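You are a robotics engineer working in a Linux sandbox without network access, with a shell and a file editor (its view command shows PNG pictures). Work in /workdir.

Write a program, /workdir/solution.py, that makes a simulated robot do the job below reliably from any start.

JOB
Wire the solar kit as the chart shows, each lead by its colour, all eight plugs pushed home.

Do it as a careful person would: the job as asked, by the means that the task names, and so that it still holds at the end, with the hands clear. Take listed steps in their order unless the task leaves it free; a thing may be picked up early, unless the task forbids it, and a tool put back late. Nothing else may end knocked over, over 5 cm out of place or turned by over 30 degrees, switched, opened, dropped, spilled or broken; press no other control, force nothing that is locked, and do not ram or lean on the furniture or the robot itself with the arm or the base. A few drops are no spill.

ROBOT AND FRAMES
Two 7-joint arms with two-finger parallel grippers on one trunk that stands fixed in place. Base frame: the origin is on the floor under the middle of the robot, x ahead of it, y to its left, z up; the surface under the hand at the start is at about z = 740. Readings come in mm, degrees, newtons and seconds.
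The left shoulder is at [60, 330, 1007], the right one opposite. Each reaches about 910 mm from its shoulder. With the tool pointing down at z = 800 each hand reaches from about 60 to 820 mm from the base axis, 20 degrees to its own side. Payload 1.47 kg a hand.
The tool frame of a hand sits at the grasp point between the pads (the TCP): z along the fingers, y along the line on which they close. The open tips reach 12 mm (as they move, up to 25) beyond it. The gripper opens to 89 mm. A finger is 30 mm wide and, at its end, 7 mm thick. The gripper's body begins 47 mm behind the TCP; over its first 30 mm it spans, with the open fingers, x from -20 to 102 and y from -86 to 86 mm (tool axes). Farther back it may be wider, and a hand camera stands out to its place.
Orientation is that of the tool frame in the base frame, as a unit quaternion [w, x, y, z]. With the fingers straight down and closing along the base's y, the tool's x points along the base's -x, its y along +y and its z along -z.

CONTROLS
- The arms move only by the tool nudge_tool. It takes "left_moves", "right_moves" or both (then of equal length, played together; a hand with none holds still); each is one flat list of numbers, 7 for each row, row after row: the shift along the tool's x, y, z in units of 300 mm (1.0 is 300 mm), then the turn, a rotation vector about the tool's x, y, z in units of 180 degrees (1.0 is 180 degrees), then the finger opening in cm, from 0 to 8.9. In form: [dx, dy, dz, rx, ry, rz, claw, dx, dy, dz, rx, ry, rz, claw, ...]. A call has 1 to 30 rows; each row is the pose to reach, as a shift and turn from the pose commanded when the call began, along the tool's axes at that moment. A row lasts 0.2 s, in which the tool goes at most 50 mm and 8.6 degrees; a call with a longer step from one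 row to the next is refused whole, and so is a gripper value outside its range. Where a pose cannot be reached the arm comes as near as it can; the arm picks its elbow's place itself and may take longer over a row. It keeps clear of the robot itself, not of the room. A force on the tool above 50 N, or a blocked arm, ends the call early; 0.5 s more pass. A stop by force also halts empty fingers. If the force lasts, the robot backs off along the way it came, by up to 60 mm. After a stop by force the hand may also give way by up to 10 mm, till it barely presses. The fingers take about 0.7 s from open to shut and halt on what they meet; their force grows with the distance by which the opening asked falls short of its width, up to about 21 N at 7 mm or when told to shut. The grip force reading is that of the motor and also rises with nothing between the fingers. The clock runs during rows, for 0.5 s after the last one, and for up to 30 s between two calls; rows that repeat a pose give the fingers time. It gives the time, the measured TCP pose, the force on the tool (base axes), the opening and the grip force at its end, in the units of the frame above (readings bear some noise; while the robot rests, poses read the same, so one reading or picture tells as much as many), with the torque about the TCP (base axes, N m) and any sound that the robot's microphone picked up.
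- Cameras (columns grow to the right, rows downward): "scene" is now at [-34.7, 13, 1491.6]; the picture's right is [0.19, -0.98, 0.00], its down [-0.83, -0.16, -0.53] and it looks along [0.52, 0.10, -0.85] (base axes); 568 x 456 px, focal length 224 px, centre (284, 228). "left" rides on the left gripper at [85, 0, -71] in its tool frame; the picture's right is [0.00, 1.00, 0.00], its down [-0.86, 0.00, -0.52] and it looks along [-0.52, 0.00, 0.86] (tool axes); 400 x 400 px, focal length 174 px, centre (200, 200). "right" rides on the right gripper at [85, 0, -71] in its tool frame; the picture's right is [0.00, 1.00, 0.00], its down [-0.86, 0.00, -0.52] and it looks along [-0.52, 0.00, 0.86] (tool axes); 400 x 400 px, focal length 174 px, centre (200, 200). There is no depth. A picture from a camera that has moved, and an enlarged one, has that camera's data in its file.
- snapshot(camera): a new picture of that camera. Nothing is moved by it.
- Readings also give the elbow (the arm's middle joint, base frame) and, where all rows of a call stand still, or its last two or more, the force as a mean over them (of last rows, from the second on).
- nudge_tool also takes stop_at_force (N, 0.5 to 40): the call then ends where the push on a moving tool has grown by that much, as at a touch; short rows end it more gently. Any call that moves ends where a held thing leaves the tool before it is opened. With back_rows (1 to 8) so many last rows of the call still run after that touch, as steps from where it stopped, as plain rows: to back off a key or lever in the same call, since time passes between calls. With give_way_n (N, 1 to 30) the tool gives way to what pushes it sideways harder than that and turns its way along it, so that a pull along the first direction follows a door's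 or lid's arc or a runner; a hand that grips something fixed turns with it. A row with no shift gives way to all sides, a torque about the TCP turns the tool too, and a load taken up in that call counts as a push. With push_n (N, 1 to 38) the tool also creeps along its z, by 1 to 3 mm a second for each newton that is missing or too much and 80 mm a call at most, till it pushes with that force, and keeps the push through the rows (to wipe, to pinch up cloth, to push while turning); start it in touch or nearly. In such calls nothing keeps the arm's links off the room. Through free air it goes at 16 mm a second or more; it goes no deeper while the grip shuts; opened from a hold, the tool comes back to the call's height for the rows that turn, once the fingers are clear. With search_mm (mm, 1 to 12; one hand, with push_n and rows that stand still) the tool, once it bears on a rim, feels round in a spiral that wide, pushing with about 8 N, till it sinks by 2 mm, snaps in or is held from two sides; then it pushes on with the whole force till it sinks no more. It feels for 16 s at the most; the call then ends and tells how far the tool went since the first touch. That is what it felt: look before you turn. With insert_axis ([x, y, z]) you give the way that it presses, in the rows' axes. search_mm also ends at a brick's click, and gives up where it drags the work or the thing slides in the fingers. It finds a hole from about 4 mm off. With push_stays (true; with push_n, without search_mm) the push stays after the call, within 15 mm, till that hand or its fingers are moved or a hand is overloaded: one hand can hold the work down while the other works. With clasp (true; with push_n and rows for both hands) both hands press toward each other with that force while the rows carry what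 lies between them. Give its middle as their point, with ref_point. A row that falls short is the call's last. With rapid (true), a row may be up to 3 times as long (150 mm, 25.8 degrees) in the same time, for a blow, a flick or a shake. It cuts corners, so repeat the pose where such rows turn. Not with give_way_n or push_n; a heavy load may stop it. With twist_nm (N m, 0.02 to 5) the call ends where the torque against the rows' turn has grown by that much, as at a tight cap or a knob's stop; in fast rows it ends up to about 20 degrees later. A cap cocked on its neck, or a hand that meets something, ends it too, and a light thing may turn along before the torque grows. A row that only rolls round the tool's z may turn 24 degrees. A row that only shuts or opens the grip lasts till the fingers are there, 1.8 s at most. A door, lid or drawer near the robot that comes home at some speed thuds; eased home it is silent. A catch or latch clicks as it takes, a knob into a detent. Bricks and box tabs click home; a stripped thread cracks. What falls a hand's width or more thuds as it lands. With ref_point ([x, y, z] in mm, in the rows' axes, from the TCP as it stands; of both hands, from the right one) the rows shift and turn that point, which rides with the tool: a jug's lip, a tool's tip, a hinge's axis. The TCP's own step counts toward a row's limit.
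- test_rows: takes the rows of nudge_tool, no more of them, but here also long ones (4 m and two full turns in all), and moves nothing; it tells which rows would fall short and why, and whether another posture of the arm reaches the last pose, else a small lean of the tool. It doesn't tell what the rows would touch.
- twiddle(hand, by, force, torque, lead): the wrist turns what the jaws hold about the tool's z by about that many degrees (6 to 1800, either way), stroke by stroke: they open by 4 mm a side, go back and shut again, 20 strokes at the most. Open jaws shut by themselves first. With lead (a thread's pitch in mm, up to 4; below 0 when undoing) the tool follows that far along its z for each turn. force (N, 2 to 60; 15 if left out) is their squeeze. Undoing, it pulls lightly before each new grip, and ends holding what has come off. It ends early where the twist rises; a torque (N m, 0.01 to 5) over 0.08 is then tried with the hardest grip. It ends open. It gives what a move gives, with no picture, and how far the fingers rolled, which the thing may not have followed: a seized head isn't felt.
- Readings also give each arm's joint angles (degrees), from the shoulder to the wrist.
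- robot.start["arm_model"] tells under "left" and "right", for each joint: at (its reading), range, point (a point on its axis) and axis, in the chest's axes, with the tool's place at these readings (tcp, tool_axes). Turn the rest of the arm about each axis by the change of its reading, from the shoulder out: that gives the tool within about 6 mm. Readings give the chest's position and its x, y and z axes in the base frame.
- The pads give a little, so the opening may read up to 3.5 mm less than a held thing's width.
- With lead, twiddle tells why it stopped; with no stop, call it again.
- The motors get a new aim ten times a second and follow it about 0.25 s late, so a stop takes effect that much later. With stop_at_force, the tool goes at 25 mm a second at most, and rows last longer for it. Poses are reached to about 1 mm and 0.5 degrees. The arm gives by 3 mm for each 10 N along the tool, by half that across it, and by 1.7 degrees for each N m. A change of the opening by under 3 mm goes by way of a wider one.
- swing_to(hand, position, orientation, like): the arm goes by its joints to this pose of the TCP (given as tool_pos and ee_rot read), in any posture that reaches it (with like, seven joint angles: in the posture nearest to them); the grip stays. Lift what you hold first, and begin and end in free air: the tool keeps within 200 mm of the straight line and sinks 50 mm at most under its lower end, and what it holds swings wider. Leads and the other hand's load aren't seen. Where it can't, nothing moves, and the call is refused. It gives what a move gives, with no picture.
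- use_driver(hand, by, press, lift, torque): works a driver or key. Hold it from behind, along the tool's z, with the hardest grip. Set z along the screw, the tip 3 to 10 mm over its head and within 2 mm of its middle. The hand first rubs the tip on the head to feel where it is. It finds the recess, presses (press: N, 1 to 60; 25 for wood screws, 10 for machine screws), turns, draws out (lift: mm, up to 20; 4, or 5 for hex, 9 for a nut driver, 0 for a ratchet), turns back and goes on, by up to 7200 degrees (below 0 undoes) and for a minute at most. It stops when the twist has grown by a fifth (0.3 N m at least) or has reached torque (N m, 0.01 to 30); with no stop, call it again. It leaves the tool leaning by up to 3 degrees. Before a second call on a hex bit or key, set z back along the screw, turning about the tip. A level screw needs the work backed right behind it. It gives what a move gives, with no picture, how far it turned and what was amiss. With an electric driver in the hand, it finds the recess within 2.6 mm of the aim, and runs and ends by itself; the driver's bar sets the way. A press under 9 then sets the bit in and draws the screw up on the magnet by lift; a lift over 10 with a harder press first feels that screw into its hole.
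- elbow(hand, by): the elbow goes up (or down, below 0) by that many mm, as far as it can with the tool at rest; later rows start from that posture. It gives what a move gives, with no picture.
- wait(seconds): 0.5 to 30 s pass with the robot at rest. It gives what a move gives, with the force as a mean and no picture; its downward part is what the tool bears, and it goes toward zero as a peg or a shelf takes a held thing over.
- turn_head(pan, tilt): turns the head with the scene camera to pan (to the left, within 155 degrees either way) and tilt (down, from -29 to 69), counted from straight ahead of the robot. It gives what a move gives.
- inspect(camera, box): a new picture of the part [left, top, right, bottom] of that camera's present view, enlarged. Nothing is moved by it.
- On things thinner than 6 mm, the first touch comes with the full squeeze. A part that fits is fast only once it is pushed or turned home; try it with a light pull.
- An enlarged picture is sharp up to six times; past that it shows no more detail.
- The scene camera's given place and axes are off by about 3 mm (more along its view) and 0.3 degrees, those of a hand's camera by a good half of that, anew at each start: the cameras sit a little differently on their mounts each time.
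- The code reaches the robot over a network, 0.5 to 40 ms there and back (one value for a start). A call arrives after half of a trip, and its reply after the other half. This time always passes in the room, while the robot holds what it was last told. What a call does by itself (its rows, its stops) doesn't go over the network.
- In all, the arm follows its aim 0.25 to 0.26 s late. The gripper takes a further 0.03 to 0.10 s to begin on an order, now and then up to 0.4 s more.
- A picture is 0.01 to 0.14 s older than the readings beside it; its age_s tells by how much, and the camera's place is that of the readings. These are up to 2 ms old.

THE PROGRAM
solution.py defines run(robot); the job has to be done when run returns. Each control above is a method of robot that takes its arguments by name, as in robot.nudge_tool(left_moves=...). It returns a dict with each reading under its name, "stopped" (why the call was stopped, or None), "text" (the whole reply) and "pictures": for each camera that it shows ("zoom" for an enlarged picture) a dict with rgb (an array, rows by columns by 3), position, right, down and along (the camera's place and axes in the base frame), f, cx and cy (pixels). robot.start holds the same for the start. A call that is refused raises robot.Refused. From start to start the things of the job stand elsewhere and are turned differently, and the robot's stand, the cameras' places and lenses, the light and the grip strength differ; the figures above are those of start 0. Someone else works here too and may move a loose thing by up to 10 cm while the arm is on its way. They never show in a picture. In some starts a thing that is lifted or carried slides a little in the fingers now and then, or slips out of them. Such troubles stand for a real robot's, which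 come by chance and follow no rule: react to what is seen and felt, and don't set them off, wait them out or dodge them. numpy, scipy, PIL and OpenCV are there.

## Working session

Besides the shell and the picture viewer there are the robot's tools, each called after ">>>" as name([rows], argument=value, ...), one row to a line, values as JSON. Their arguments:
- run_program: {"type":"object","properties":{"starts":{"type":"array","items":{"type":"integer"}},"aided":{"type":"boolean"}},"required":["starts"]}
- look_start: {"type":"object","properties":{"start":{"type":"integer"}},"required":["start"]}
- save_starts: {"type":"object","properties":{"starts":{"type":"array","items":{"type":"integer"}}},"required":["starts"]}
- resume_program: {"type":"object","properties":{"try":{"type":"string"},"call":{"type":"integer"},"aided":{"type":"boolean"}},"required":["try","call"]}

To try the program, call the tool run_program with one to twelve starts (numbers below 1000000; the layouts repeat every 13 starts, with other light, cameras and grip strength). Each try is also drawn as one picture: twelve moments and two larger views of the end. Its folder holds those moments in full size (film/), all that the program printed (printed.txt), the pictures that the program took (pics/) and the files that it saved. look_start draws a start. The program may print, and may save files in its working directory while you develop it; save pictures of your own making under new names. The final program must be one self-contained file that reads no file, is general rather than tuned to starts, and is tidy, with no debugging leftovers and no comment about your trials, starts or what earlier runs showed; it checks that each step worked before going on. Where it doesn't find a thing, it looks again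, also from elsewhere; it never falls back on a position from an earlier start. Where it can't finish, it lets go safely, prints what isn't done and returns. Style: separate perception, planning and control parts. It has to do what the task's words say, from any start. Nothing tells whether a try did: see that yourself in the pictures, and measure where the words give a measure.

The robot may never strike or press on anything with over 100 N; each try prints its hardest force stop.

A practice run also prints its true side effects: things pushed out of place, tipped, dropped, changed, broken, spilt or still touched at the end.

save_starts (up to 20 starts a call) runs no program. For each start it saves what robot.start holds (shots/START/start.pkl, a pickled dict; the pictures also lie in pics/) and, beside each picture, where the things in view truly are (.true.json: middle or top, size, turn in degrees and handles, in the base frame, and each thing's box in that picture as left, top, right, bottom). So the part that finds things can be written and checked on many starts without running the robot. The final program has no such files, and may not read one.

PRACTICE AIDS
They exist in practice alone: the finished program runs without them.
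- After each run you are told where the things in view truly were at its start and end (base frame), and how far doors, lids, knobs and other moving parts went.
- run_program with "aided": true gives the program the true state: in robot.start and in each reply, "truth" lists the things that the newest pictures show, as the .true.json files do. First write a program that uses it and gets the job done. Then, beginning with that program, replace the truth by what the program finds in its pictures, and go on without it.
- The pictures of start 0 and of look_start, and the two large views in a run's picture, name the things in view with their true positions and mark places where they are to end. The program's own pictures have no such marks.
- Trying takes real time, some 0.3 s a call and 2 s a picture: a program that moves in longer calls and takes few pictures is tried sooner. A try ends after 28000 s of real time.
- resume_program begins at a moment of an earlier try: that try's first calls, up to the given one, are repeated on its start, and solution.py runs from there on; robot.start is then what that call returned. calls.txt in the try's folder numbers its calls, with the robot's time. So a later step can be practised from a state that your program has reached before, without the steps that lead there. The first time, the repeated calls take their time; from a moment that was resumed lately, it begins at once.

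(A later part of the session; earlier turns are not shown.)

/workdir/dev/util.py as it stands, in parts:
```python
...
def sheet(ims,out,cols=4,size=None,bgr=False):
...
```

```bash
cd /workdir/dev; cat p2_planning.py p3_control.py
```

```text
# ======================================================================================
# Planning
# ======================================================================================

SIDES = ("left", "right")

# The gripper, in its tool frame: the forward corner of the finger tips, and its other corners.
FINGER_CORNER = np.array([-15.0, 0.0, 25.0])
FINGER_WIDTH = 30.0
GRIPPER_CORNERS = np.array([(x, sign * y, z) for sign in (1, -1) for x, y, z in (
    (-15, 20, 25), (15, 20, 25), (-20, 86, -47), (102, 86, -47), (-56, 30, -79), (115, 30, -60))])

# The fingers lean forward, so that the gripper's body stays clear of the devices.
LEAN = 16.0
FINGER_CLEARANCE = 0.4
GRIP_SETBACK = 5.0
DEVICE_HEIGHT = 155.0
CARRY_HEIGHT = 66.0
MOST_CROWDING = 0.03


@dataclass
class Pose:
    position: np.ndarray
    rotation: np.ndarray

    def moved(self, shift):
        return Pose(self.position + shift, self.rotation)

    def to_base(self, local):
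        return self.position + local @ self.rotation.T

    def to_tool(self, points):
        return (points - self.position) @ self.rotation

    def turn_to(self, other):
        """The rotation vector, in this pose's axes, that leads to the other."""
        return Rotation.from_matrix(self.rotation.T @ other.rotation).as_rotvec(degrees=True)

    def toward(self, other, share):
        turn = Rotation.from_rotvec(share * self.turn_to(other), degrees=True).as_matrix()
        return Pose(self.position + share * (other.position - self.position), self.rotation @ turn)

    def take(self, plug):
        """A plug of the base frame in this tool frame."""
        return Plug(plug.colour, self.to_tool(plug.centre), plug.axis @ self.rotation)

    def carry(self, held):
        """A plug of this tool frame in the base frame."""
        return Plug(held.colour, self.to_base(held.centre), self.rotation @ held.axis)


def attitude(direction, lean):
    """The tool's axes with the fingers down, leaning toward a direction and closing across it."""
    turn = Rotation.from_euler("ZY", (yaw_of(direction), -lean), degrees=True)
    return turn.as_matrix() @ np.diag([-1.0, 1.0, -1.0])


def finger_pose(corner, direction, lean=LEAN):
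    """The pose that puts the finger tips' forward corner at a point."""
    rotation = attitude(direction, lean)
    return Pose(corner - rotation @ FINGER_CORNER, rotation)


def bench_pose(corner, direction, lean=LEAN):
    """As `finger_pose`, at the height where the finger tips just clear the bench."""
    height = BENCH_Z + FINGER_CLEARANCE + FINGER_WIDTH * np.sin(np.radians(lean))
    return finger_pose(at_height(corner, height), direction, lean)


def grasp_pose(plug):
    return bench_pose(plug.at(PLUG_FRONT - GRIP_SETBACK), plug.axis)


def sleeve_pose(plug):
    """The grip behind a plug's body, from where the fingers push against its shoulder."""
    return finger_pose(plug.at(PLUG_REAR - 1.5) - 2.5 * UP, plug.axis)


def cable_pose(point, direction):
    return bench_pose(point + FINGER_WIDTH / 2 * direction, direction, lean=0)


def hover_pose(grasp, kit):
    """A viewpoint above a grasp and beside it, on the side away from the devices."""
    aside = grasp.rotation[:, 1]
    return grasp.moved(65 * UP - np.copysign(55, aside @ kit.inward) * aside)


def socket_viewpoint(socket, kit, left, height):
    corner = socket.position - 35 * kit.inward + left * kit.left + height * UP
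    return finger_pose(corner, kit.inward)


def aiming_pose(held, tip, direction):
    """The pose that holds a plug level, pointing along a direction, with its tip at a point."""
    lean = np.degrees(np.arctan2(held.axis[2], -held.axis[0]))
    rotation = attitude(direction, np.clip(lean, LEAN - 3, LEAN + 8))
    return Pose(tip - rotation @ held.at(PLUG_TIP), rotation)


def carry_route(grasp, held, mouth, kit):
    """From a grasp up and over the seated plugs, and down to just before a socket."""
    before = aiming_pose(held, mouth - 22 * kit.inward, kit.inward)
    rise = BENCH_Z + CARRY_HEIGHT - mouth[2]
    return [grasp.moved((CARRY_HEIGHT - PLUG_RADIUS) * UP),
            before.moved(rise * UP - 10 * kit.inward), before]


def clears_devices(pose, kit):
    """Whether a hand at the bench keeps off the devices and the plugs seated in them."""
    corners = pose.to_base(GRIPPER_CORNERS)
    tails = [socket.seated_plug(kit.inward).at(PLUG_TAIL) for socket in kit.sockets if socket.filled]
    return (kit.distance(corners[corners[:, 2] < BENCH_Z + DEVICE_HEIGHT]).min() > 8
            and all(np.linalg.norm((tail - pose.position)[:2]) > 48 for tail in tails))


def crowding(bench, centre, direction, colour, length=(-22, 12)):
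    """How much of the room that the fingers need around a part of a lead is taken."""
    beside = zone(length, (10.5, 19.5), 1.5)
    place = (centre[None], [yaw_of(direction)])
    flanks = bench.cover(bench.clutter(), *place, np.vstack([beside, beside * (1, -1)]))
    return (flanks + bench.cover(bench.clutter(colour), *place, zone(length, (-10, 10)))).item()


def can_grasp(bench, plug, kit):
    return (clears_devices(grasp_pose(plug), kit)
            and crowding(bench, plug.centre, plug.axis, plug.colour) < MOST_CROWDING)


@dataclass
class Task:
    """A lying plug, its socket, and the place of its lead's other end."""
    plug: Plug
    socket: Socket
    other_end: np.ndarray


def open_tasks(bench, kit):
    """The plugs on the bench, each with the socket on its side, in the order to take them."""
    tasks = []
    for colour in COLOURS:
        sockets = [socket for socket in kit.sockets if socket.colour == colour]
        empty = [socket for socket in sockets if not socket.filled]
        plugs = bench.plugs(colour)[:len(empty)] if empty else []
        plugs.sort(key=lambda plug: -plug.centre @ kit.left)
        ends = [plug.centre for plug in plugs] + [s.position for s in sockets if s.filled]
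        for index, (plug, socket) in enumerate(zip(plugs, empty)):
            tasks.append(Task(plug, socket, ends[1 - index] if len(ends) == 2 else plug.centre))

    def cost(task):
        # Wired cables come to lie near the devices, and a taut cable drags its other end along.
        span = np.linalg.norm(task.socket.position - task.other_end)
        return kit.distance(task.plug.centre) + 2 * max(0.0, span - 0.7 * CABLE_LENGTH)

    return sorted(tasks, key=cost)


def hands_for(point, kit):
    """Both sides, the one nearer to a point of the kit first."""
    middle = np.median([socket.position @ kit.left for socket in kit.sockets])
    return SIDES if point @ kit.left > middle else SIDES[::-1]


def free_spot(bench, task, kit):
    """A task's plug as it would lie at a clear place near its socket, pointing at the devices."""
    taken = cv2.blur(bench.clutter(task.plug.colour) + bench.clutter(), (70, 110))
    distance = kit.distance(bench.points)
    span = np.linalg.norm(bench.points - task.other_end, axis=2)
    cost = (3000 * taken + 0.2 * np.abs((bench.points - task.socket.position) @ kit.left)
            + 0.3 * np.abs(distance - 150) + 2 * np.maximum(span - 0.6 * CABLE_LENGTH, 0))
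    cost[(distance < 125) | (distance > 220)] = np.inf
    middle = bench.points.reshape(-1, 3)[cost.argmin()]
    return Plug(task.plug.colour, at_height(middle + 15 * kit.inward, BENCH_Z + PLUG_RADIUS),
                kit.inward)


def cable_grips(bench, plug, kit):
    """Places to pinch a plug's cable, the best first: (point, way to the plug, length to it)."""
    path = bench.follow_cable(plug, 150)
    grips = []
    for index in range(4, len(path) - 3):
        point, direction = path[index - 2:index + 3].mean(axis=0), path[index - 3] - path[index + 3]
        direction = unit(direction)
        if clears_devices(cable_pose(point, direction), kit):
            length = np.linalg.norm(np.diff(path[:index + 1], axis=0), axis=1).sum() - PLUG_TAIL
            cost = length + 1000 * crowding(bench, point, direction, plug.colour, (-17, 17))
            grips.append((cost, point, direction, length))
    return [grip[1:] for grip in sorted(grips, key=lambda grip: grip[0])]


def tow_route(grip, length, spot):
    """Lifts a plug by its cable, gripped a length behind it, and trails it down onto a spot."""
    end = cable_pose(spot.at(-length), spot.axis).moved(2 * UP)
    lift = (length + PLUG_TIP + 10) * UP
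    return [grip.moved(lift), end.moved(lift + (0.7 * length + 25) * spot.axis),
            end.moved(8 * UP + 25 * spot.axis), end.moved(4 * UP)]
# ======================================================================================
# Control
# ======================================================================================

ROW_SECONDS = 0.2
ROWS_PER_CALL = 30
MOST_ROW_TURN = 8.0
TRAVEL_SPEED = 225.0
CARRY_SPEED = 125.0
OPEN, SHUT = 22.0, 0.0

PARK_PLACES = {"left": (330.0, 430.0, 1020.0), "right": (330.0, -400.0, 1020.0)}
PARK_POSTURE = [55, -60, -45, 133, -40, 98, -155]


class Rig:
    """The robot with its newest readings."""

    def __init__(self, robot):
        self.robot = robot
        self.readings = dict(robot.start)

    def call(self, control, **arguments):
        try:
            reply = getattr(self.robot, control)(**arguments)
        except self.robot.Refused as refusal:
            raise Setback(f"{control} was refused: {refusal}") from refusal
        self.readings.update(reply)
        return reply

    def snapshot(self, camera):
        return View(self.call("snapshot", camera=camera)["pictures"][camera])

    def zoom(self, camera, whole, points):
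        """An enlarged view of the part of a camera's whole view that holds these points."""
        pixels = whole.project(np.asarray(points))
        low = np.clip(np.floor(pixels.min(axis=0)), 0, whole.size - 20)
        high = np.clip(np.ceil(pixels.max(axis=0)), low + 20, whole.size)
        box = [int(value) for value in (*low, *high)]
        return View(self.call("inspect", camera=camera, box=box)["pictures"]["zoom"])


class Hand:
    """One arm. `goal` is the pose last commanded, from which the rows of a move count."""

    def __init__(self, rig, side):
        self.rig, self.side = rig, side
        self.goal, self.opening = self.pose, min(self.width, 89.0)
        self.park_joints, self.parked = None, False
        self.camera = View(rig.readings["pictures"][side])
        self.camera_eye = self.pose.to_tool(self.camera.eye)
        self.camera_axes = self.camera.axes @ self.pose.rotation

    def reading(self, name):
        return np.array(self.rig.readings[f"{self.side}_{name}"], float)

    @property
    def pose(self):
        rotation = Rotation.from_quat(np.roll(self.reading("ee_rot"), -1))
        return Pose(self.reading("tool_pos"), rotation.as_matrix())

    @property
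    def force(self):
        return self.reading("ft_force")

    @property
    def width(self):
        return float(self.reading("width"))

    def look(self, point, radius):
        """An enlarged view, from this hand's camera, of what is within a radius of a point."""
        self.camera.eye = self.pose.to_base(self.camera_eye)
        self.camera.axes = self.camera_axes @ self.pose.rotation.T
        across = radius * self.camera.axes[:2]
        return self.rig.zoom(self.side, self.camera, point + np.vstack([across, -across]))

    def rows(self, poses):
        rows = [(*self.goal.to_tool(pose.position) / 300, *self.goal.turn_to(pose) / 180,
                 self.opening / 10) for pose in poses]
        return {f"{self.side}_moves": np.ravel(rows).tolist()}

    def can_follow(self, route):
        try:
            return "fall short" not in self.rig.call("test_rows", **self.rows(route))["text"]
        except Setback:
            return False

    def move(self, *route, speed=TRAVEL_SPEED, rest=0, touch=None):
        """Follows a route and rests for some rows at its end; returns the last reply's text.

        With `touch` (N) the move ends without complaint where it meets that force.
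        """
        poses, last = [], self.goal
        for pose in route:
            count = max(np.linalg.norm(pose.position - last.position) / (speed * ROW_SECONDS),
                        np.linalg.norm(last.turn_to(pose)) / MOST_ROW_TURN, 1)
            shares = np.linspace(0, 1, int(np.ceil(count)) + 1)[1:]
            poses += [last.toward(pose, share) for share in shares]
            last = pose
        poses += [last] * rest
        options = {"stop_at_force": touch} if touch else {}
        self.parked = False
        for first in range(0, len(poses), ROWS_PER_CALL):
            part = poses[first:first + ROWS_PER_CALL]
            reply = self.rig.call("nudge_tool", **self.rows(part), **options)
            self.goal = part[-1]
            if reply["stopped"] or "out of reach" in reply["text"]:
                self.goal = self.pose
                if touch and reply["stopped"]:
                    break
                raise Setback(f"the {self.side} hand stopped: {reply['stopped'] or 'out of reach'}")
        return reply["text"]

    def shift(self, vector, **options):
        return self.move(self.goal.moved(vector), **options)

    def settle(self, pose, tolerance=0.6):
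        """Takes out what the arm's measured position still differs from a pose nearby."""
        for _ in range(3):
            error = pose.position - self.pose.position
            if np.linalg.norm(error) < tolerance:
                return
            self.move(Pose(self.goal.position + error, pose.rotation), speed=30, rest=1)

    def lower(self, pose):
        """Goes the last short way down to a pose, and gives up at anything that is in the way."""
        near = pose.moved(2.5 * UP)
        self.move(Pose(self.goal.position + near.position - self.pose.position, pose.rotation),
                  touch=4)
        if self.pose.position[2] > near.position[2] + 2.5 or self.force[2] > 4:
            raise Setback("something is under the fingers")
        self.settle(pose)

    def set_fingers(self, opening):
        self.opening = opening
        self.move(self.goal, rest=1)

    def grip(self, least, most):
        self.set_fingers(SHUT)
        if not least < self.width < most:
            raise Setback(f"the fingers closed to {self.width:.1f} mm")

    def relax(self):
        """Lets go of the force that the arm is bent by."""
        self.move(self.pose, speed=15, rest=1)

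    def park(self):
        """Goes up and aside, out of the head camera's way, into the same posture each time."""
        if self.parked:
            return
        place = Pose(np.array(PARK_PLACES[self.side]), attitude(heading(0), 0))
        if self.park_joints is not None:
            self.opening = OPEN
            rise = np.clip(BENCH_Z + 130 - self.goal.position[2], 0, None)
            with suppress(Setback):
                self.move(self.goal.moved(rise * UP - 0.2 * rise * heading(0)), place)
        if (self.park_joints is None
                or np.abs(self.reading("joint angles") - self.park_joints).max() > 10):
            self.rig.call("swing_to", hand=self.side, position=place.position.tolist(),
                          orientation=[0, 0, 1, 0], like=PARK_POSTURE)
            self.goal, self.park_joints = self.pose, self.reading("joint angles")
        self.parked = True


def push_in(hand, held, mouth, inward, slide=2.5):
    """Feeds a held plug into a socket in small steps; True once it has snapped in.

    The arm bends under the push, so each step steers the tip back onto the socket's axis. The
    push ends when the plug must have slid in the fingers by `slide`.
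    """
    left = left_of(inward)
    for _ in range(25):
        miss = mouth - hand.pose.to_base(held.at(PLUG_TIP))
        depth, push = -miss @ inward, -hand.force @ inward
        if depth > PIN_LENGTH + slide or push > 18:
            break
        aside = 0.1 * hand.force @ left if depth > 2.5 else 0.7 * miss @ left
        rise = 0.7 * miss[2] + (0.3 if push > 2 else 0)
        if "snap" in hand.shift(1.5 * inward + aside * left + rise * UP, rest=1):
            hand.shift(1.0 * inward, rest=1)
            return True
    return False


def pin_is_caught(hand, inward):
    """Whether the held plug's pin resists a small sideways move either way."""
    left, forces = left_of(inward), []
    for step in (2, -4, 2):
        hand.shift(step * left, rest=2)
        forces.append(hand.force @ left)
    return forces[1] - forces[0] > 4


# ======================================================================================
# The job
# ======================================================================================

HEAD_AIMS = ((7, 50), (7, 42), (0, 57), (30, 48), (-20, 48), (60, 45), (-50, 45))
MOST_ROUNDS = 40
MOST_SLIDE = 1.8
MOST_GAP = 1.6


class Wiring:
    """The steps of the job, and what is known about the kit."""

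    def __init__(self, robot):
        self.rig = Rig(robot)
        self.hands = {side: Hand(self.rig, side) for side in SIDES}
        self.head = self.kit = self.bench = None
        self.trouble_spots = []

    def park(self):
        for hand in self.hands.values():
            hand.park()

    # ---- Looking ----

    def head_zoom(self, kit, distances, lefts, heights):
        corners = [kit.place(*corner) for corner in product(distances, lefts, heights)]
        return self.rig.zoom("scene", self.head, corners)

    def study_kit(self):
        """Finds the sockets and gives each the colour that the chart asks for."""
        for (pan, tilt), extra in product(HEAD_AIMS, (0, 80)):
            self.rig.call("turn_head", pan=pan, tilt=tilt)
            self.head = self.rig.snapshot("scene")
            kit = find_kit(self.head)
            if kit is None:
                continue
            views = [self.head_zoom(kit, [0], lefts, (0, 110))
                     for lefts in ((-120, 300 + extra), (-370 - extra, 40))]
            kit = find_kit(views[0]) or kit
            kit.sockets = find_sockets(views, kit)
            chart = self.head_zoom(kit, [-170], (-330 - extra, 170 + extra), (110, 430))
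            colours = read_chart(chart, kit)
            if kit.sockets and colours:
                for socket in kit.sockets:
                    socket.colour = colours[socket.label]
                self.kit = kit
                return
        raise Setback("the sockets and the chart weren't found")

    def survey(self):
        """Maps the bench and sees which sockets are filled."""
        kit = self.kit
        view = self.head_zoom(kit, (-40, 390), (-470, 440), [0])
        self.bench = Bench(view, kit.place(200, -20, 0), kit.inward, (1000, 400))
        for socket in kit.sockets:
            socket.filled = shows_plug(view, socket.seated_plug(kit.inward))

    def search(self):
        """Looks for lying plugs with the hands' cameras; returns the tasks first found."""
        kit = self.kit
        for left, distance in product((0, 200, -220, 350, -400), (200, 290)):
            middle = kit.place(distance - 50, left, 0)
            hand = self.hands[hands_for(middle, kit)[0]]
            pose = finger_pose(middle + 190 * UP, kit.inward, lean=LEAN + 10)
            if hand.can_follow([pose]):
                hand.move(pose)
                self.bench = Bench(hand.look(middle, 190), middle, kit.inward, (400, 300))
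                hand.park()
                tasks = open_tasks(self.bench, kit)
                if tasks:
                    return tasks
        return []

    def locate(self, hand, socket):
        """An empty socket's mouth as this hand's camera sees it, from two or more sides."""
        views = []
        for left, height in ((50, 65), (-50, 65), (20, 90), (-25, 50)):
            if hand.side in socket.seen_by:
                break
            hand.opening = OPEN
            hand.move(socket_viewpoint(socket, self.kit, left, height), rest=1)
            views.append(hand.look(socket.position, 40))
            mouth = triangulate_socket(views, socket.position, self.kit.inward)
            if mouth is not None:
                socket.seen_by[hand.side] = mouth
        if hand.side not in socket.seen_by:
            raise Setback(f"socket {socket.label} isn't seen clearly")
        return socket.seen_by[hand.side]

    # ---- Handling one plug ----

    def pick_up(self, hand, guess):
        """Measures a lying plug from two viewpoints and grips it; returns it in the tool frame."""
        hover = hover_pose(grasp_pose(guess), self.kit)
        hand.opening = OPEN
        hand.move(hand.goal.toward(hover, 0.6).moved(15 * UP), hover, rest=1)
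        views = [hand.look(guess.centre, 55)]
        patch = Bench(views[0], guess.centre, guess.axis, (130, 130))
        found = [plug for plug in patch.plugs(guess.colour)
                 if np.linalg.norm(plug.centre - guess.centre) < 20 and plug.axis @ guess.axis > 0.9]
        plug = measure_lying_plug(found[0], views) if found else None
        if plug is None:
            raise Setback(f"the {guess.colour} plug isn't where it was")
        if not can_grasp(patch, plug, self.kit):
            raise Setback(f"there is no room for the fingers at the {plug.colour} plug")
        hand.move(grasp_pose(plug).moved(20 * UP), speed=CARRY_SPEED, rest=1)
        views.append(hand.look(plug.centre, 32))
        plug = measure_lying_plug(plug, views)
        if plug is None:
            raise Setback(f"the {guess.colour} plug has moved")
        hand.lower(grasp_pose(plug))
        hand.grip(2 * PLUG_RADIUS - 3.6, 2 * PLUG_RADIUS + 1.2)
        return hand.pose.take(plug)

    def put_down(self, hand, task):
        """Lays the held plug on a clear spot."""
        pose = grasp_pose(free_spot(self.bench, task, self.kit))
        back = max(0, 75 - self.kit.distance(hand.goal.position))
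        clear = hand.goal.moved(-back * self.kit.inward)
        high = Pose(at_height(clear.position, pose.position[2] + CARRY_HEIGHT), clear.rotation)
        hand.move(clear, high, pose.moved(CARRY_HEIGHT * UP), pose.moved(15 * UP), speed=CARRY_SPEED)
        hand.move(pose.moved(2 * UP), touch=3)

    def plug_in(self, hand, task):
        """Takes a plug to its socket and pushes it home."""
        inward = self.kit.inward
        mouth = self.locate(hand, task.socket)
        offset = at_height(mouth - task.socket.position, 0)
        held = self.pick_up(hand, Plug(task.plug.colour, task.plug.centre + offset, task.plug.axis))
        try:
            hand.move(*carry_route(hand.goal, held, mouth, self.kit), speed=CARRY_SPEED, rest=1)
            expected = hand.pose.carry(held)
            seen = measure_held_plug(expected, hand.look(expected.centre, 30))
            if seen is None or abs(seen.at(PLUG_TIP) - expected.at(PLUG_TIP))[::2].max() > MOST_SLIDE:
                raise Setback(f"the {held.colour} plug has slid in the fingers")
            held = hand.pose.take(seen)
            aim = aiming_pose(held, mouth - 3 * inward, inward)
            hand.move(aim, speed=40, rest=1)
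            hand.settle(aim)
            snapped = push_in(hand, held, mouth, inward)
            hand.relax()
            if not snapped and not pin_is_caught(hand, inward):
                del task.socket.seen_by[hand.side]
                raise Setback(f"the {held.colour} plug missed socket {task.socket.label}")
        except Setback:
            if hand.width > PLUG_RADIUS:
                self.put_down(hand, task)
            raise
        hand.set_fingers(OPEN)
        if not snapped:
            self.secure(hand, task.socket)

    def secure(self, hand, socket):
        """Measures how deep a plug sits in its socket, and pushes it home from behind if need be."""
        inward = self.kit.inward
        seated = socket.seated_plug(inward, hand.side)
        for _ in range(3):
            plug = self.find_plugged(hand, socket, seated)
            if (seated.at(PLUG_FRONT) - plug.at(PLUG_FRONT)) @ inward < MOST_GAP:
                socket.checked = True
                return
            pose = sleeve_pose(plug)
            hand.move(pose.moved(20 * UP), speed=CARRY_SPEED)
            hand.lower(pose)
            hand.grip(1, 2 * PLUG_RADIUS + 1.2)
            push_in(hand, hand.pose.take(plug), seated.at(PLUG_FRONT), inward, slide=7)
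            hand.relax()
            hand.set_fingers(OPEN)
        raise Setback(f"the plug in socket {socket.label} won't go home")

    def find_plugged(self, hand, socket, seated):
        for left in (0, 30, -30):
            pose = socket_viewpoint(socket, self.kit, left, 40)
            hand.opening = OPEN
            rise = max(0, pose.position[2] - hand.goal.position[2])
            hand.move(hand.goal.moved(rise * UP), pose, rest=1)
            plug = measure_plugged_plug(seated, hand.look(seated.centre, 32))
            if plug is not None:
                return plug
        raise Setback(f"the plug in socket {socket.label} isn't seen clearly")

    def tow(self, hand, task, grip, length):
        """Draws a plug into the open by its cable."""
        offset = at_height(self.locate(hand, task.socket) - task.socket.position, 0)
        grip = grip.moved(offset)
        hand.opening = OPEN
        hand.move(hand.goal.toward(grip, 0.5).moved(60 * UP), grip.moved(70 * UP), grip.moved(18 * UP))
        hand.lower(grip)
        hand.grip(0.3, 6)
        hand.move(*tow_route(grip, length, free_spot(self.bench, task, self.kit)), speed=80)
        hand.set_fingers(OPEN)

    # ---- Choosing the next step ----

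    def troubles(self, plug):
        """How often a step has failed with a plug lying just here."""
        return sum(np.linalg.norm(plug.centre - spot) < 8 for spot in self.trouble_spots)

    def next_step(self, tasks):
        """The hand, the task and the method with its further arguments to go on with."""
        kit = self.kit
        tasks = sorted(tasks, key=lambda task: self.troubles(task.plug))
        for task in tasks:
            if self.troubles(task.plug) < 2 and can_grasp(self.bench, task.plug, kit):
                grasp = grasp_pose(task.plug)
                held = grasp.take(task.plug)
                route = [socket_viewpoint(task.socket, kit, 0, 65), hover_pose(grasp, kit), grasp,
                         *carry_route(grasp, held, task.socket.position, kit),
                         aiming_pose(held, task.socket.position + 12 * kit.inward, kit.inward)]
                for side in hands_for(task.socket.position, kit):
                    if self.hands[side].can_follow(route):
                        return self.hands[side], task, self.plug_in, ()
        for task in tasks:
            spot = free_spot(self.bench, task, kit)
            grips = cable_grips(self.bench, task.plug, kit)
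            first = 3 * max(0, self.troubles(task.plug) - 2)
            for point, direction, length in (grips[first:] + grips[:first])[::2]:
                grip = cable_pose(point, direction)
                route = [socket_viewpoint(task.socket, kit, 0, 65), grip.moved(70 * UP), grip,
                         *tow_route(grip, length, spot)]
                for side in hands_for(task.socket.position, kit):
                    if self.hands[side].can_follow(route):
                        return self.hands[side], task, self.tow, (grip, length)
        raise Setback("no loose plug can be reached")

    def work(self):
        """Looks at the bench and deals with one plug, or checks them all when none is left."""
        self.survey()
        if all(socket.filled for socket in self.kit.sockets):
            for socket in self.kit.sockets:
                if not socket.checked:
                    side = next(iter(socket.seen_by), hands_for(socket.position, self.kit)[0])
                    self.use(self.hands[side], self.secure, socket)
            return
        tasks = open_tasks(self.bench, self.kit) or self.search()
        if not tasks:
            raise Setback("no loose plug is seen")
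        hand, task, step, arguments = self.next_step(tasks)
        for socket in self.kit.sockets:
            socket.checked = False
        self.trouble_spots.append(task.plug.centre)
        self.use(hand, step, task, *arguments)

    def use(self, hand, step, *arguments):
        """Does a step with one hand, the other out of its way; after a setback it lets go."""
        for other in self.hands.values():
            if other is not hand:
                other.park()
        try:
            step(hand, *arguments)
        except Setback:
            if hand.opening == SHUT:
                hand.set_fingers(OPEN)
            raise

    def unfinished(self):
        return [socket for socket in self.kit.sockets if not (socket.filled and socket.checked)]


def run(robot):
    wiring = Wiring(robot)
    try:
        wiring.park()
        wiring.study_kit()
    except Setback as setback:
        print(f"Nothing is wired: {setback}.")
        return
    for _ in range(MOST_ROUNDS):
        for step in (wiring.work, wiring.park):
            try:
                step()
            except Setback as setback:
                print(f"Setback: {setback}.")
        if not wiring.unfinished():
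            print("All eight plugs are home.")
            return
    for socket in wiring.unfinished():
        print(f"Not done: no {socket.colour} plug is known to be home in socket {socket.label}.")
```

```bash
cd /workdir; cd dev; cat dbg.py build.py mod.py lg.sh show.py heads.py cmp.py; ls ../runs
```

```text
# ---- DEBUG ----
import functools as _ft, traceback as _tb, json as _json
np.set_printoptions(precision=1, suppress=True, linewidth=250)
_LOG = open('log.txt', 'w'); _N = [0]
def _log(*a):
    _LOG.write(' '.join(str(x) for x in a) + '\n'); _LOG.flush()
def _fmt(v):
    if isinstance(v, Plug): return 'Plug(%s %s yaw %.1f pitch %.1f)' % (v.colour, v.centre, yaw_of(v.axis), np.degrees(np.arcsin(v.axis[2])))
    if isinstance(v, Task): return 'Task(%s -> %s)' % (_fmt(v.plug), v.socket.label)
    if isinstance(v, Socket): return 'Socket(%s %s %s)' % (v.label, v.position, v.seen_by)
    if isinstance(v, Hand): return v.side
    if isinstance(v, Pose): return 'Pose(%s)' % v.position
    if isinstance(v, (list, tuple)): return '[' + ', '.join(_fmt(x) for x in v) + ']'
    if isinstance(v, (float, np.floating)): return '%.3f' % v
    if isinstance(v, (np.ndarray, bool, np.bool_, int, str, type(None))): return str(v)
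    return '.'
def _trace(f, enter=False):
    @_ft.wraps(f)
    def g(*a, **k):
        if enter: _log('>>', f.__name__, _fmt(a))
        try: r = f(*a, **k)
        except Setback as e:
            _log('!!', f.__name__, e); raise
        if not enter: _log('  =', f.__name__, _fmt(a), '->', _fmt(r))
        return r
    return g
for _n in 'fit_plug triangulate_socket crowding clears_devices open_tasks free_spot push_in pin_is_caught'.split():
    if _n != 'crowding' and _n != 'clears_devices': globals()[_n] = _trace(globals()[_n])
_can = can_grasp
def can_grasp(b, p, k):
    _log('  = can_grasp', _fmt(p), clears_devices(grasp_pose(p), k), '%.3f' % crowding(b, p.centre, p.axis, p.colour)); return _can(b, p, k)
for _n in 'plug_in secure tow put_down search work'.split():
    setattr(Wiring, _n, _trace(getattr(Wiring, _n), True))
_survey = Wiring.survey
def _s(self):
    _survey(self); _log('  filled', ' '.join(s.label for s in self.kit.sockets if s.filled))
Wiring.survey = _s
_call = Rig.call
def _c(self, control, **a):
    r = _call(self, control, **a); _N[0] += 1
    side = a.get('hand') or next((s for s in SIDES if s + '_moves' in a), None)
    if control == 'test_rows': _log('#%d test' % _N[0], side, r['text'][:200].replace('\n', ' '))
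    elif side:
        extra = [l for l in r['text'].split('\n') if not l.startswith(('left_', 'right_', 'clock', 'chest', 'head')) and 'joints allow' not in l]
        _log('#%d' % _N[0], control[:5], side[0], 't%.1f' % r['clock'], 'n%d' % (len(a.get(side + '_moves', [])) // 7), np.array(r[side + '_tool_pos']), 'F', np.array(r[side + '_ft_force']), 'w', r[side + '_width'], r[side + '_grasp_force'], 'J', np.round(r[side + '_joint angles']).astype(int), r['stopped'] or '', extra or '')
    else:
        _log('#%d' % _N[0], control, a.get('camera', ''))
        if r.get('truth'):
            _log('      truth', '; '.join('%s %s y%s t%s' % (t['name'][:1], t['centre'], t['yaw'] + 90, t.get('tilt')) for t in r['truth'] if 'plug' in t['name']))
    return r
Rig.call = _c
_run = run
def run(robot):
    try: _run(robot)
    except Exception:
        _log(_tb.format_exc()); raise
    print('clock', robot.wait(seconds=0.5)['clock'])
import glob,sys,os
d=os.path.dirname(os.path.abspath(__file__))
s='\n\n\n'.join(open(f).read().strip('\n') for f in sorted(glob.glob(d+'/p[0-9]_*.py')))+'\n'
for x in sys.argv[1:]: s+=open(d+'/'+x+'.py').read()
compile(s,'solution.py','exec')
open(d+'/../solution.py','w').write(s)
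print(len(s.split('\n')),'lines')
import glob as _g,os as _o
_d=_o.path.dirname(_o.path.abspath(__file__))
for _f in sorted(_g.glob(_d+'/p[0-9]_*.py')): exec(compile(open(_f).read(),_f,'exec'))
from util import load,sheet,glob,json,picmap
np.set_printoptions(precision=1,suppress=True,linewidth=200)
def V(p): return View(load(p))
PAL=np.array([(255,0,0),(255,255,255),(0,80,255),(255,160,0),(0,70,40),(60,60,60)],np.uint8)
#!/bin/bash
# lg.sh run from to : compact log between call numbers
awk -v a=$2 -v b=$3 '/^#/{n=substr($1,2)+0} n>=a&&n<=b' /workdir/runs/$1/log.txt | grep -v "^      truth\|open_tasks\|triangulate_socket \[\[\.\]" | sed 's/ J \[[^]]*\]//; s/Plug//g; s/  */ /g; s/\[\., \.\], \.//; s/\[\.\], \.//' | cut -c1-${4:-200}
import sys
from util import *
run=sys.argv[1];ims=[]
for n in sys.argv[4:]:
    f=picmap(run)[int(n)];im=cv2.imread(f)
    S=int(sys.argv[3]);im=cv2.resize(im,(int(im.shape[1]*S/im.shape[0]),S),interpolation=cv2.INTER_AREA if S<im.shape[0] else cv2.INTER_CUBIC)
    cv2.putText(im,n,(4,18),0,0.6,(0,255,255),2);ims.append(im)
sheet(ims,'../v.png',int(sys.argv[2]),bgr=True)
import sys,re
from util import *
run=sys.argv[1];a,b=int(sys.argv[2]),int(sys.argv[3]);m=picmap(run);L=open(f'../runs/{run}/log.txt').read().split('\n');ims=[]
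for i,l in enumerate(L):
    g=re.match(r'#(\d+) inspect scene',l)
    if g and a<=int(g[1])<=b and L[i-1].startswith('>> work'):
        im=cv2.imread(m[int(g[1])])[90:370];im=cv2.resize(im,None,fx=1.1,fy=1.1)
        nx=next((x for x in L[i:] if x.startswith('>> ')),'')
        t=re.search(r'>> (\w+) \[\., (\w+), Task\(Plug\((\w+).*-> (\w+)',nx)
        cv2.putText(im,g[1]+' '+(' '.join(t.groups()) if t else ''),(4,18),0,0.6,(0,255,255),2);ims.append(im)
sheet(ims,'../v.png',3,bgr=True)
import re,sys,numpy as np
np.set_printoptions(precision=1,suppress=True,linewidth=200)
for run in sys.argv[1:]:
    L=open(f'../runs/{run}/log.txt').read().split('\n');print(run)
    for i,l in enumerate(L):
        g=re.match(r'  = fit_plug \[Plug\((\w+) \[(.*?)\] yaw (\S+) pitch (\S+)\), \[(.*?)\], \.\] -> \[Plug\(\w+ \[(.*?)\] yaw (\S+) pitch (\S+)\), \[(.*)\]\]',l)
        if not g or 'truth' not in L[i-1]: continue
        e=np.array(g[2].split(),float);m=np.array(g[6].split(),float)
        T=[(np.array(eval(t[1])),float(t[2]),t[3]) for t in re.findall(r'(\w) (\[.*?\]) y(\S+) t(\w+)',L[i-1]) if t[0]==g[1][0]]
        if not T: continue
        t=min(T,key=lambda t:np.linalg.norm(t[0]-m))
        kind='two' if g[5]=='., .' else ('held' if e[2]>770 else 'one')
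        if kind!='one': print(L[i-2].split()[0],L[i-2].split()[2][0],g[1][0],kind,'exp-true',e-t[0],'fit-true',m-t[0],'pitch',g[4],g[8],'true',90-int(t[2]),'yaw err %.0f'%(float(g[7])-t[1]),g[9])
002_start0
003_start0
004_start0
005_start0
006_start0
007_start0
008_start14
008_start15
008_start16
008_start17
008_start18
008_start19
008_start20
008_start21
008_start22
008_start23
008_start24
008_start25
009_start14
009_start17
```

```bash
cd /workdir/dev; cat util.py; python heads.py 009_start14 0 2000; python -c "
from PIL import Image; im=Image.open('../v.png'); print(im.size)"; ls ../shots 2>/dev/null; ls ../runs/009_start14; cat ../runs/008_start14/truth.json | head -c 3000
```

```text
import json,cv2,numpy as np,glob
def load(p):
    p=p.replace('.png','').replace('.json','')
    d=json.load(open(p+'.json'))
    d={k:(np.array(v,float) if isinstance(v,list) else v) for k,v in d.items()}
    d['rgb']=cv2.imread(p+'.png')[:,:,::-1].copy()
    return d
def ray(c,u,v):
    d=c['along']+(u-c['cx'])/c['f']*c['right']+(v-c['cy'])/c['f']*c['down']
    return d/np.linalg.norm(d)
def onz(c,u,v,z):
    d=ray(c,u,v); return c['position']+d*(z-c['position'][2])/d[2]
def onx(c,u,v,x):
    d=ray(c,u,v); return c['position']+d*(x-c['position'][0])/d[0]
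def proj(c,p):
    q=np.asarray(p,float)-c['position']; z=q@c['along']
    return np.stack([c['cx']+c['f']*(q@c['right'])/z,c['cy']+c['f']*(q@c['down'])/z],-1)
def tri(obs):
    A=np.zeros((3,3));b=np.zeros(3)
    for c,u,v in obs:
        d=ray(c,u,v);M=np.eye(3)-np.outer(d,d);A+=M;b+=M@c['position']
    p=np.linalg.solve(A,b)
    return p,[np.linalg.norm(np.cross(p-c['position'],ray(c,u,v))) for c,u,v in obs]
def sheet(ims,out,cols=4,size=None,bgr=False):
    ims=[cv2.imread(i) if isinstance(i,str) else (i if bgr else i[:,:,::-1]) for i in ims]
    if size: ims=[cv2.resize(i,(int(i.shape[1]*size/i.shape[0]),size),interpolation=cv2.INTER_AREA) for i in ims]
    H=max(i.shape[0] for i in ims);W=max(i.shape[1] for i in ims)
    rows=-(-len(ims)//cols)
    g=np.zeros((rows*H,cols*W,3),np.uint8)
    for k,i in enumerate(ims):
        r,c=divmod(k,cols); g[r*H:r*H+i.shape[0],c*W:c*W+i.shape[1]]=i
    cv2.imwrite(out,g)
def picmap(run):
    import re
    ns=[int(m) for m in re.findall(r'^#(\d+) (?:inspect|snapshot)',open(f'/workdir/runs/{run}/log.txt').read(),re.M)]
    fs=sorted([f for f in glob.glob(f'/workdir/runs/{run}/pics/*.png') if '/000_' not in f],key=lambda f:int(f.split('/')[-1].split('_')[0]))
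    return dict(zip(ns,fs))
(1875, 4004)
0
1
10
11
12
2
3
4
5
6
7
8
9
calls.txt
film
film.png
log.txt
pics
printed.txt
solution.py
[{"name": "red lead", "centre": [418.0, 349.0, 743.0], "corners": [[341.0, 350.0, 742.0], [369.0, 292.0, 742.0], [527.0, 340.0, 747.0], [499.0, 430.0, 746.0]], "top_z": 747.0}, {"name": "red plug", "centre": [519.0, 437.0, 746.0], "size": [12.0, 12.0, 48.0], "yaw": -69.0, "tilt": 90, "foot_top_z": [740.0, 752.0]}, {"name": "red plug", "centre": [547.0, 347.0, 746.0], "size": [12.0, 12.0, 48.0], "yaw": -70.0, "tilt": 89, "foot_top_z": [740.0, 753.0]}, {"name": "white lead", "centre": [466.0, 269.0, 743.0], "corners": [[395.0, 249.0, 744.0], [547.0, 190.0, 746.0], [578.0, 286.0, 746.0], [417.0, 322.0, 744.0]], "top_z": 746.0}, {"name": "white plug", "centre": [598.0, 280.0, 746.0], "size": [12.0, 12.0, 48.0], "yaw": -108.0, "tilt": 90, "foot_top_z": [740.0, 752.0]}, {"name": "white plug", "centre": [568.0, 184.0, 746.0], "size": [12.0, 12.0, 48.0], "yaw": -108.0, "tilt": 90, "foot_top_z": [740.0, 752.0]}, {"name": "blue lead", "centre": [452.0, -17.0, 742.0], "corners": [[390.0, -53.0, 742.0], [550.0, -72.0, 746.0], [555.0, 28.0, 746.0], [386.0, 19.0, 742.0]], "top_z": 746.0}, {"name": "blue plug", "centre": [576.0, 27.0, 746.0], "size": [12.0, 12.0, 48.0], "yaw": -92.0, "tilt": 90, "foot_top_z": [740.0, 752.0]}, {"name": "blue plug", "centre": [572.0, -72.0, 746.0], "size": [12.0, 12.0, 48.0], "yaw": -92.0, "tilt": 90, "foot_top_z": [740.0, 752.0]}, {"name": "orange lead", "centre": [378.0, -79.0, 743.0], "corners": [[314.0, -42.0, 743.0], [314.0, -114.0, 742.0], [481.0, -123.0, 746.0], [476.0, -24.0, 746.0]], "top_z": 746.0}, {"name": "orange plug", "centre": [498.0, -23.0, 746.0], "size": [12.0, 12.0, 48.0], "yaw": -87.0, "tilt": 90, "foot_top_z":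 [739.0, 753.0]}, {"name": "orange plug", "centre": [503.0, -122.0, 746.0], "size": [12.0, 12.0, 48.0], "yaw": -87.0, "tilt": 90, "foot_top_z": [740.0, 752.0]}, {"name": "lantern cell", "centre": [433.0, -480.0, 769.0], "size": [14.0, 14.0, 50.0], "yaw": -90.0, "tilt": 0, "foot_top_z": [744.0, 794.0]}, {"name": "lantern cell", "centre": [433.0, -525.0, 769.0], "size": [14.0, 14.0, 50.0], "yaw": -90.0, "tilt": 0, "foot_top_z": [744.0, 794.0]}, {"name": "lantern cell", "centre": [433.0, -570.0, 769.0], "size": [14.0, 14.0, 50.0], "yaw": -90.0, "tilt": 0, "foot_top_z": [744.0, 794.0]}, {"name": "lamp tower", "centre": [563.0, -490.0, 760.0], "size": [18.0, 21.0, 40.0], "yaw": -90.0, "tilt": 0, "foot_top_z": [740.0, 780.0]}]
```

View /workdir/v.png

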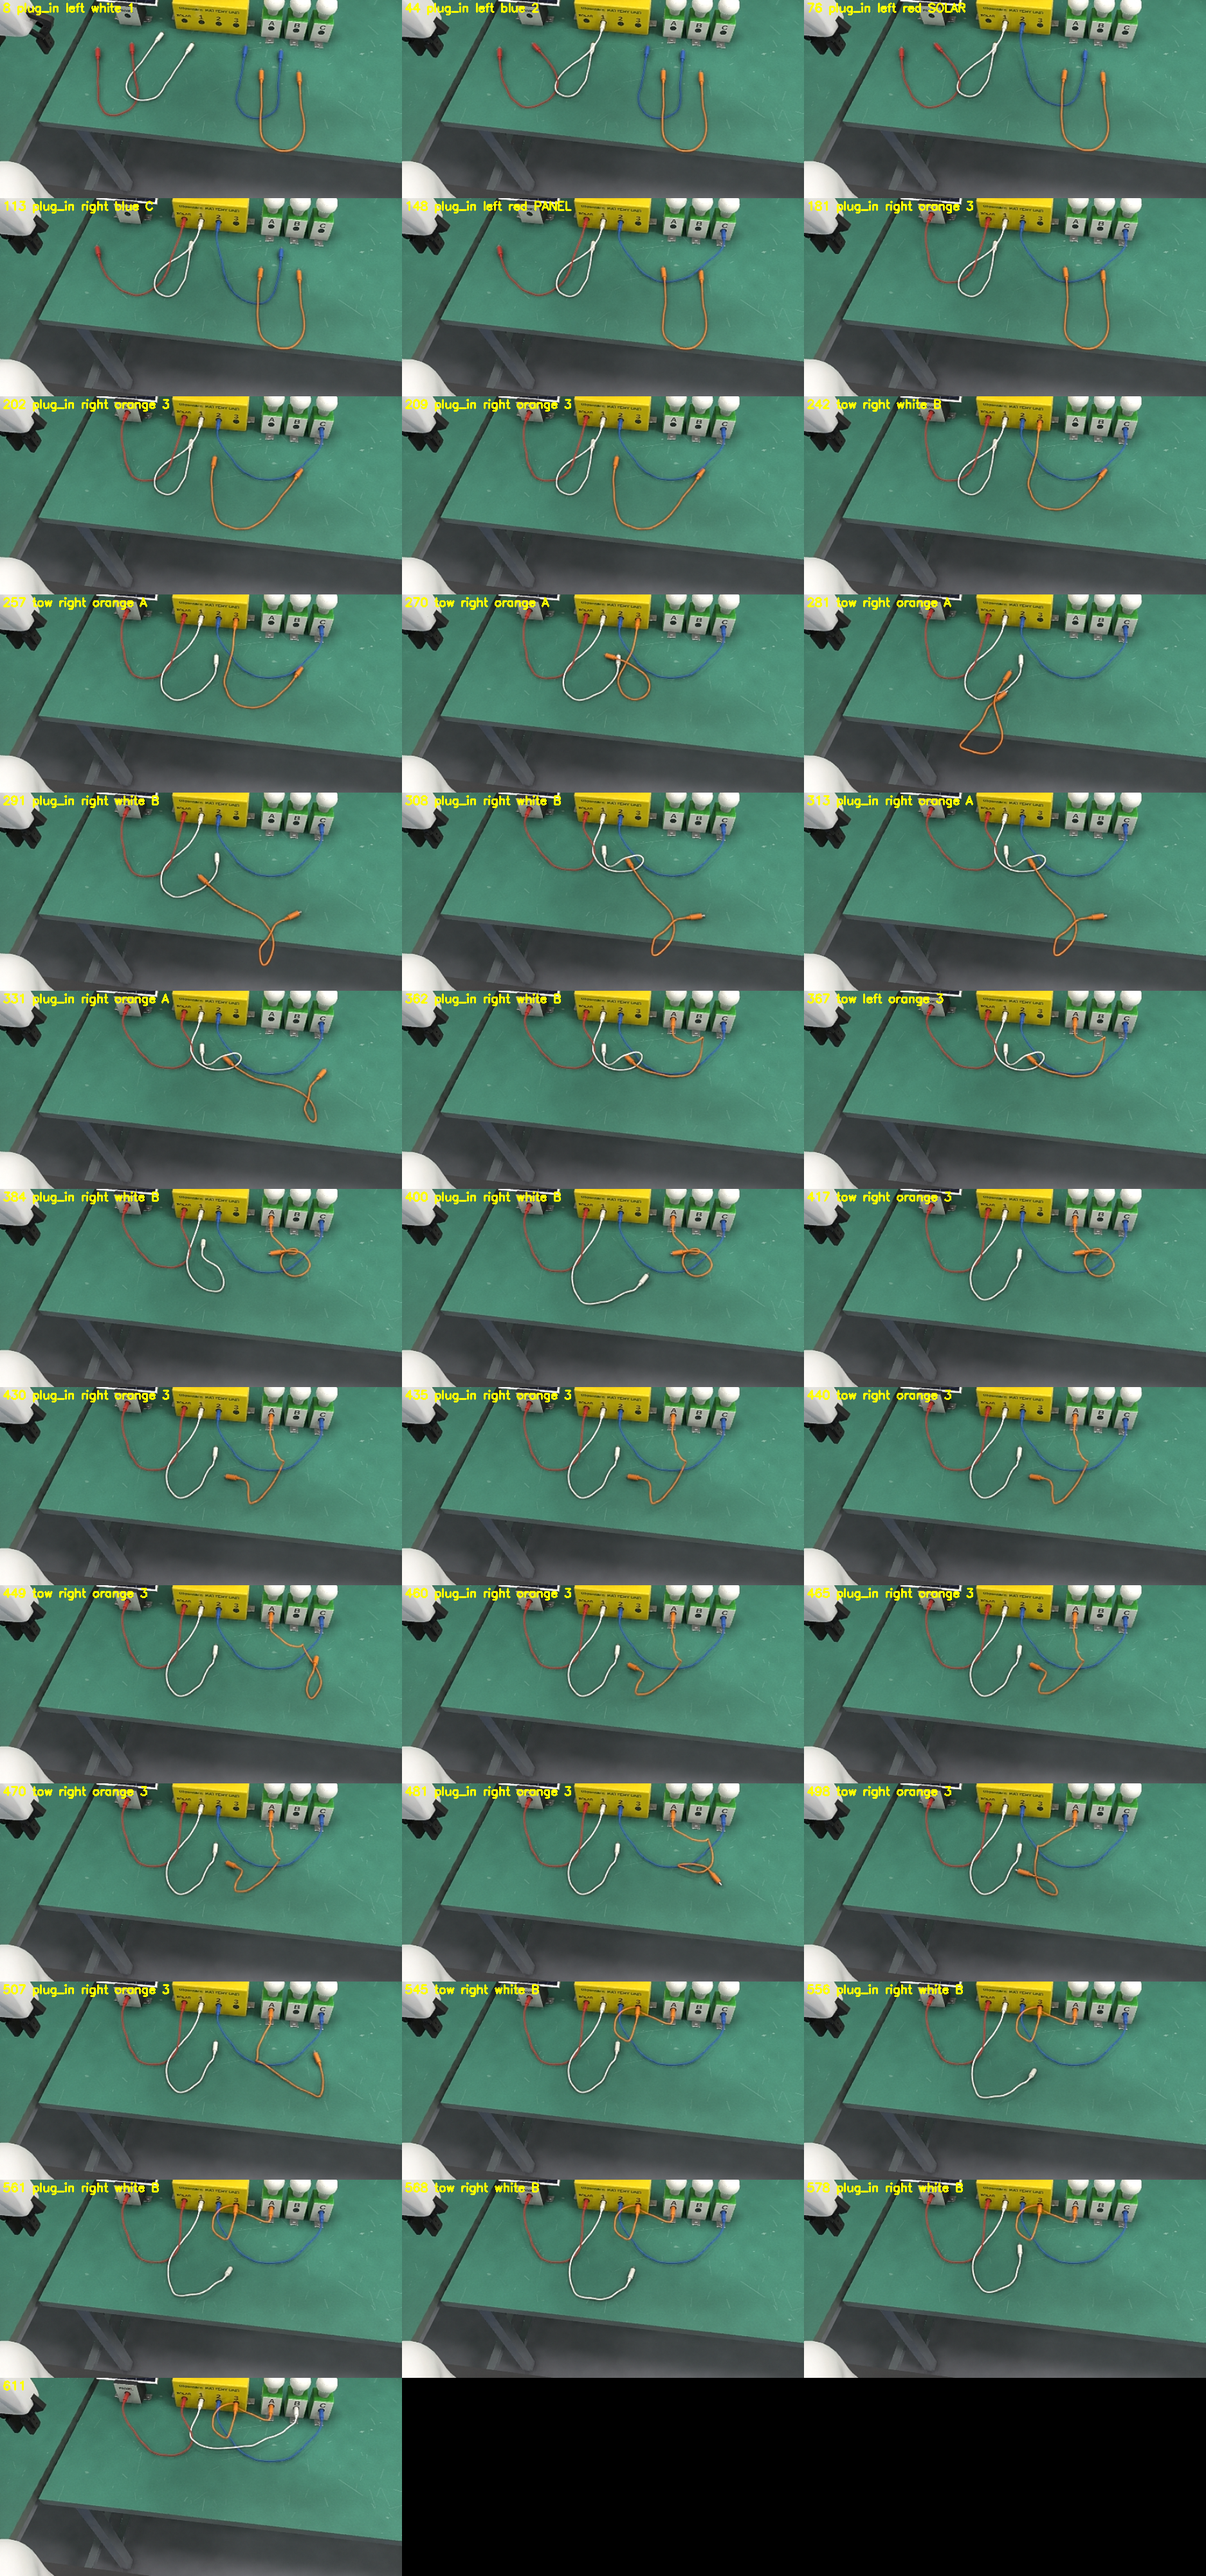

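```bash
cd /workdir/dev; cat t1.py; ls ../runs/008_start14/pics; cat > t6.py <<'E'
from mod import *
ims=[]
for s in range(14,26):
    fs=sorted(glob.glob(f'../runs/008_start{s}/pics/*zoom*.png'))
    print(s,[f.split('/')[-1] for f in fs]) if s==14 else None
    im=cv2.imread(fs[-1]);print(im.shape)
    cv2.putText(im,str(s),(4,18),0,0.6,(0,255,255),2)
    ims.append(im)
sheet(ims,'../v.png',3,bgr=True)
E
python t6.py
```

```text
from mod import *
import time
for s in range(14,26):
    fs=sorted(glob.glob(f'../runs/008_start{s}/pics/*.png'))[3:]
    full,chart,a,b,bench=[V(f) for f in fs]
    kit=find_kit(a)
    kit.sockets=find_sockets([a,b],kit)
    w=read_chart(chart,kit)
    for k in kit.sockets: k.colour=w[k.label]
    B=Bench(bench,kit.place(200,-20,0),kit.inward,(1000,400))
    T=open_tasks(B,kit)
    print(s,''.join(k[0]+v[0] for k,v in w.items()),[shows_plug(bench,k.seated_plug(kit.inward)) for k in kit.sockets].count(True),' '.join('%s%s:%.2f%s'%(t.plug.colour[0],t.socket.label[0],crowding(B,t.plug.centre,t.plug.axis,t.plug.colour),'' if clears_devices(grasp_pose(t.plug),kit) else 'X') for t in T),free_spot(B,T[0],kit).centre,len(cable_grips(B,T[0].plug,kit)))
000_left.json
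000_left.png
000_right.json
000_right.png
000_scene.json
000_scene.png
004_scene.json
004_scene.png
005_zoom.json
005_zoom.png
006_zoom.json
006_zoom.png
007_zoom.json
007_zoom.png
008_zoom.json
008_zoom.png
14 ['005_zoom.png', '006_zoom.png', '007_zoom.png', '008_zoom.png']
(456, 568, 3)
(456, 568, 3)
(456, 568, 3)
(456, 568, 3)
(456, 568, 3)
(456, 568, 3)
(456, 568, 3)
(456, 568, 3)
(456, 568, 3)
(456, 568, 3)
(456, 568, 3)
(456, 568, 3)
```

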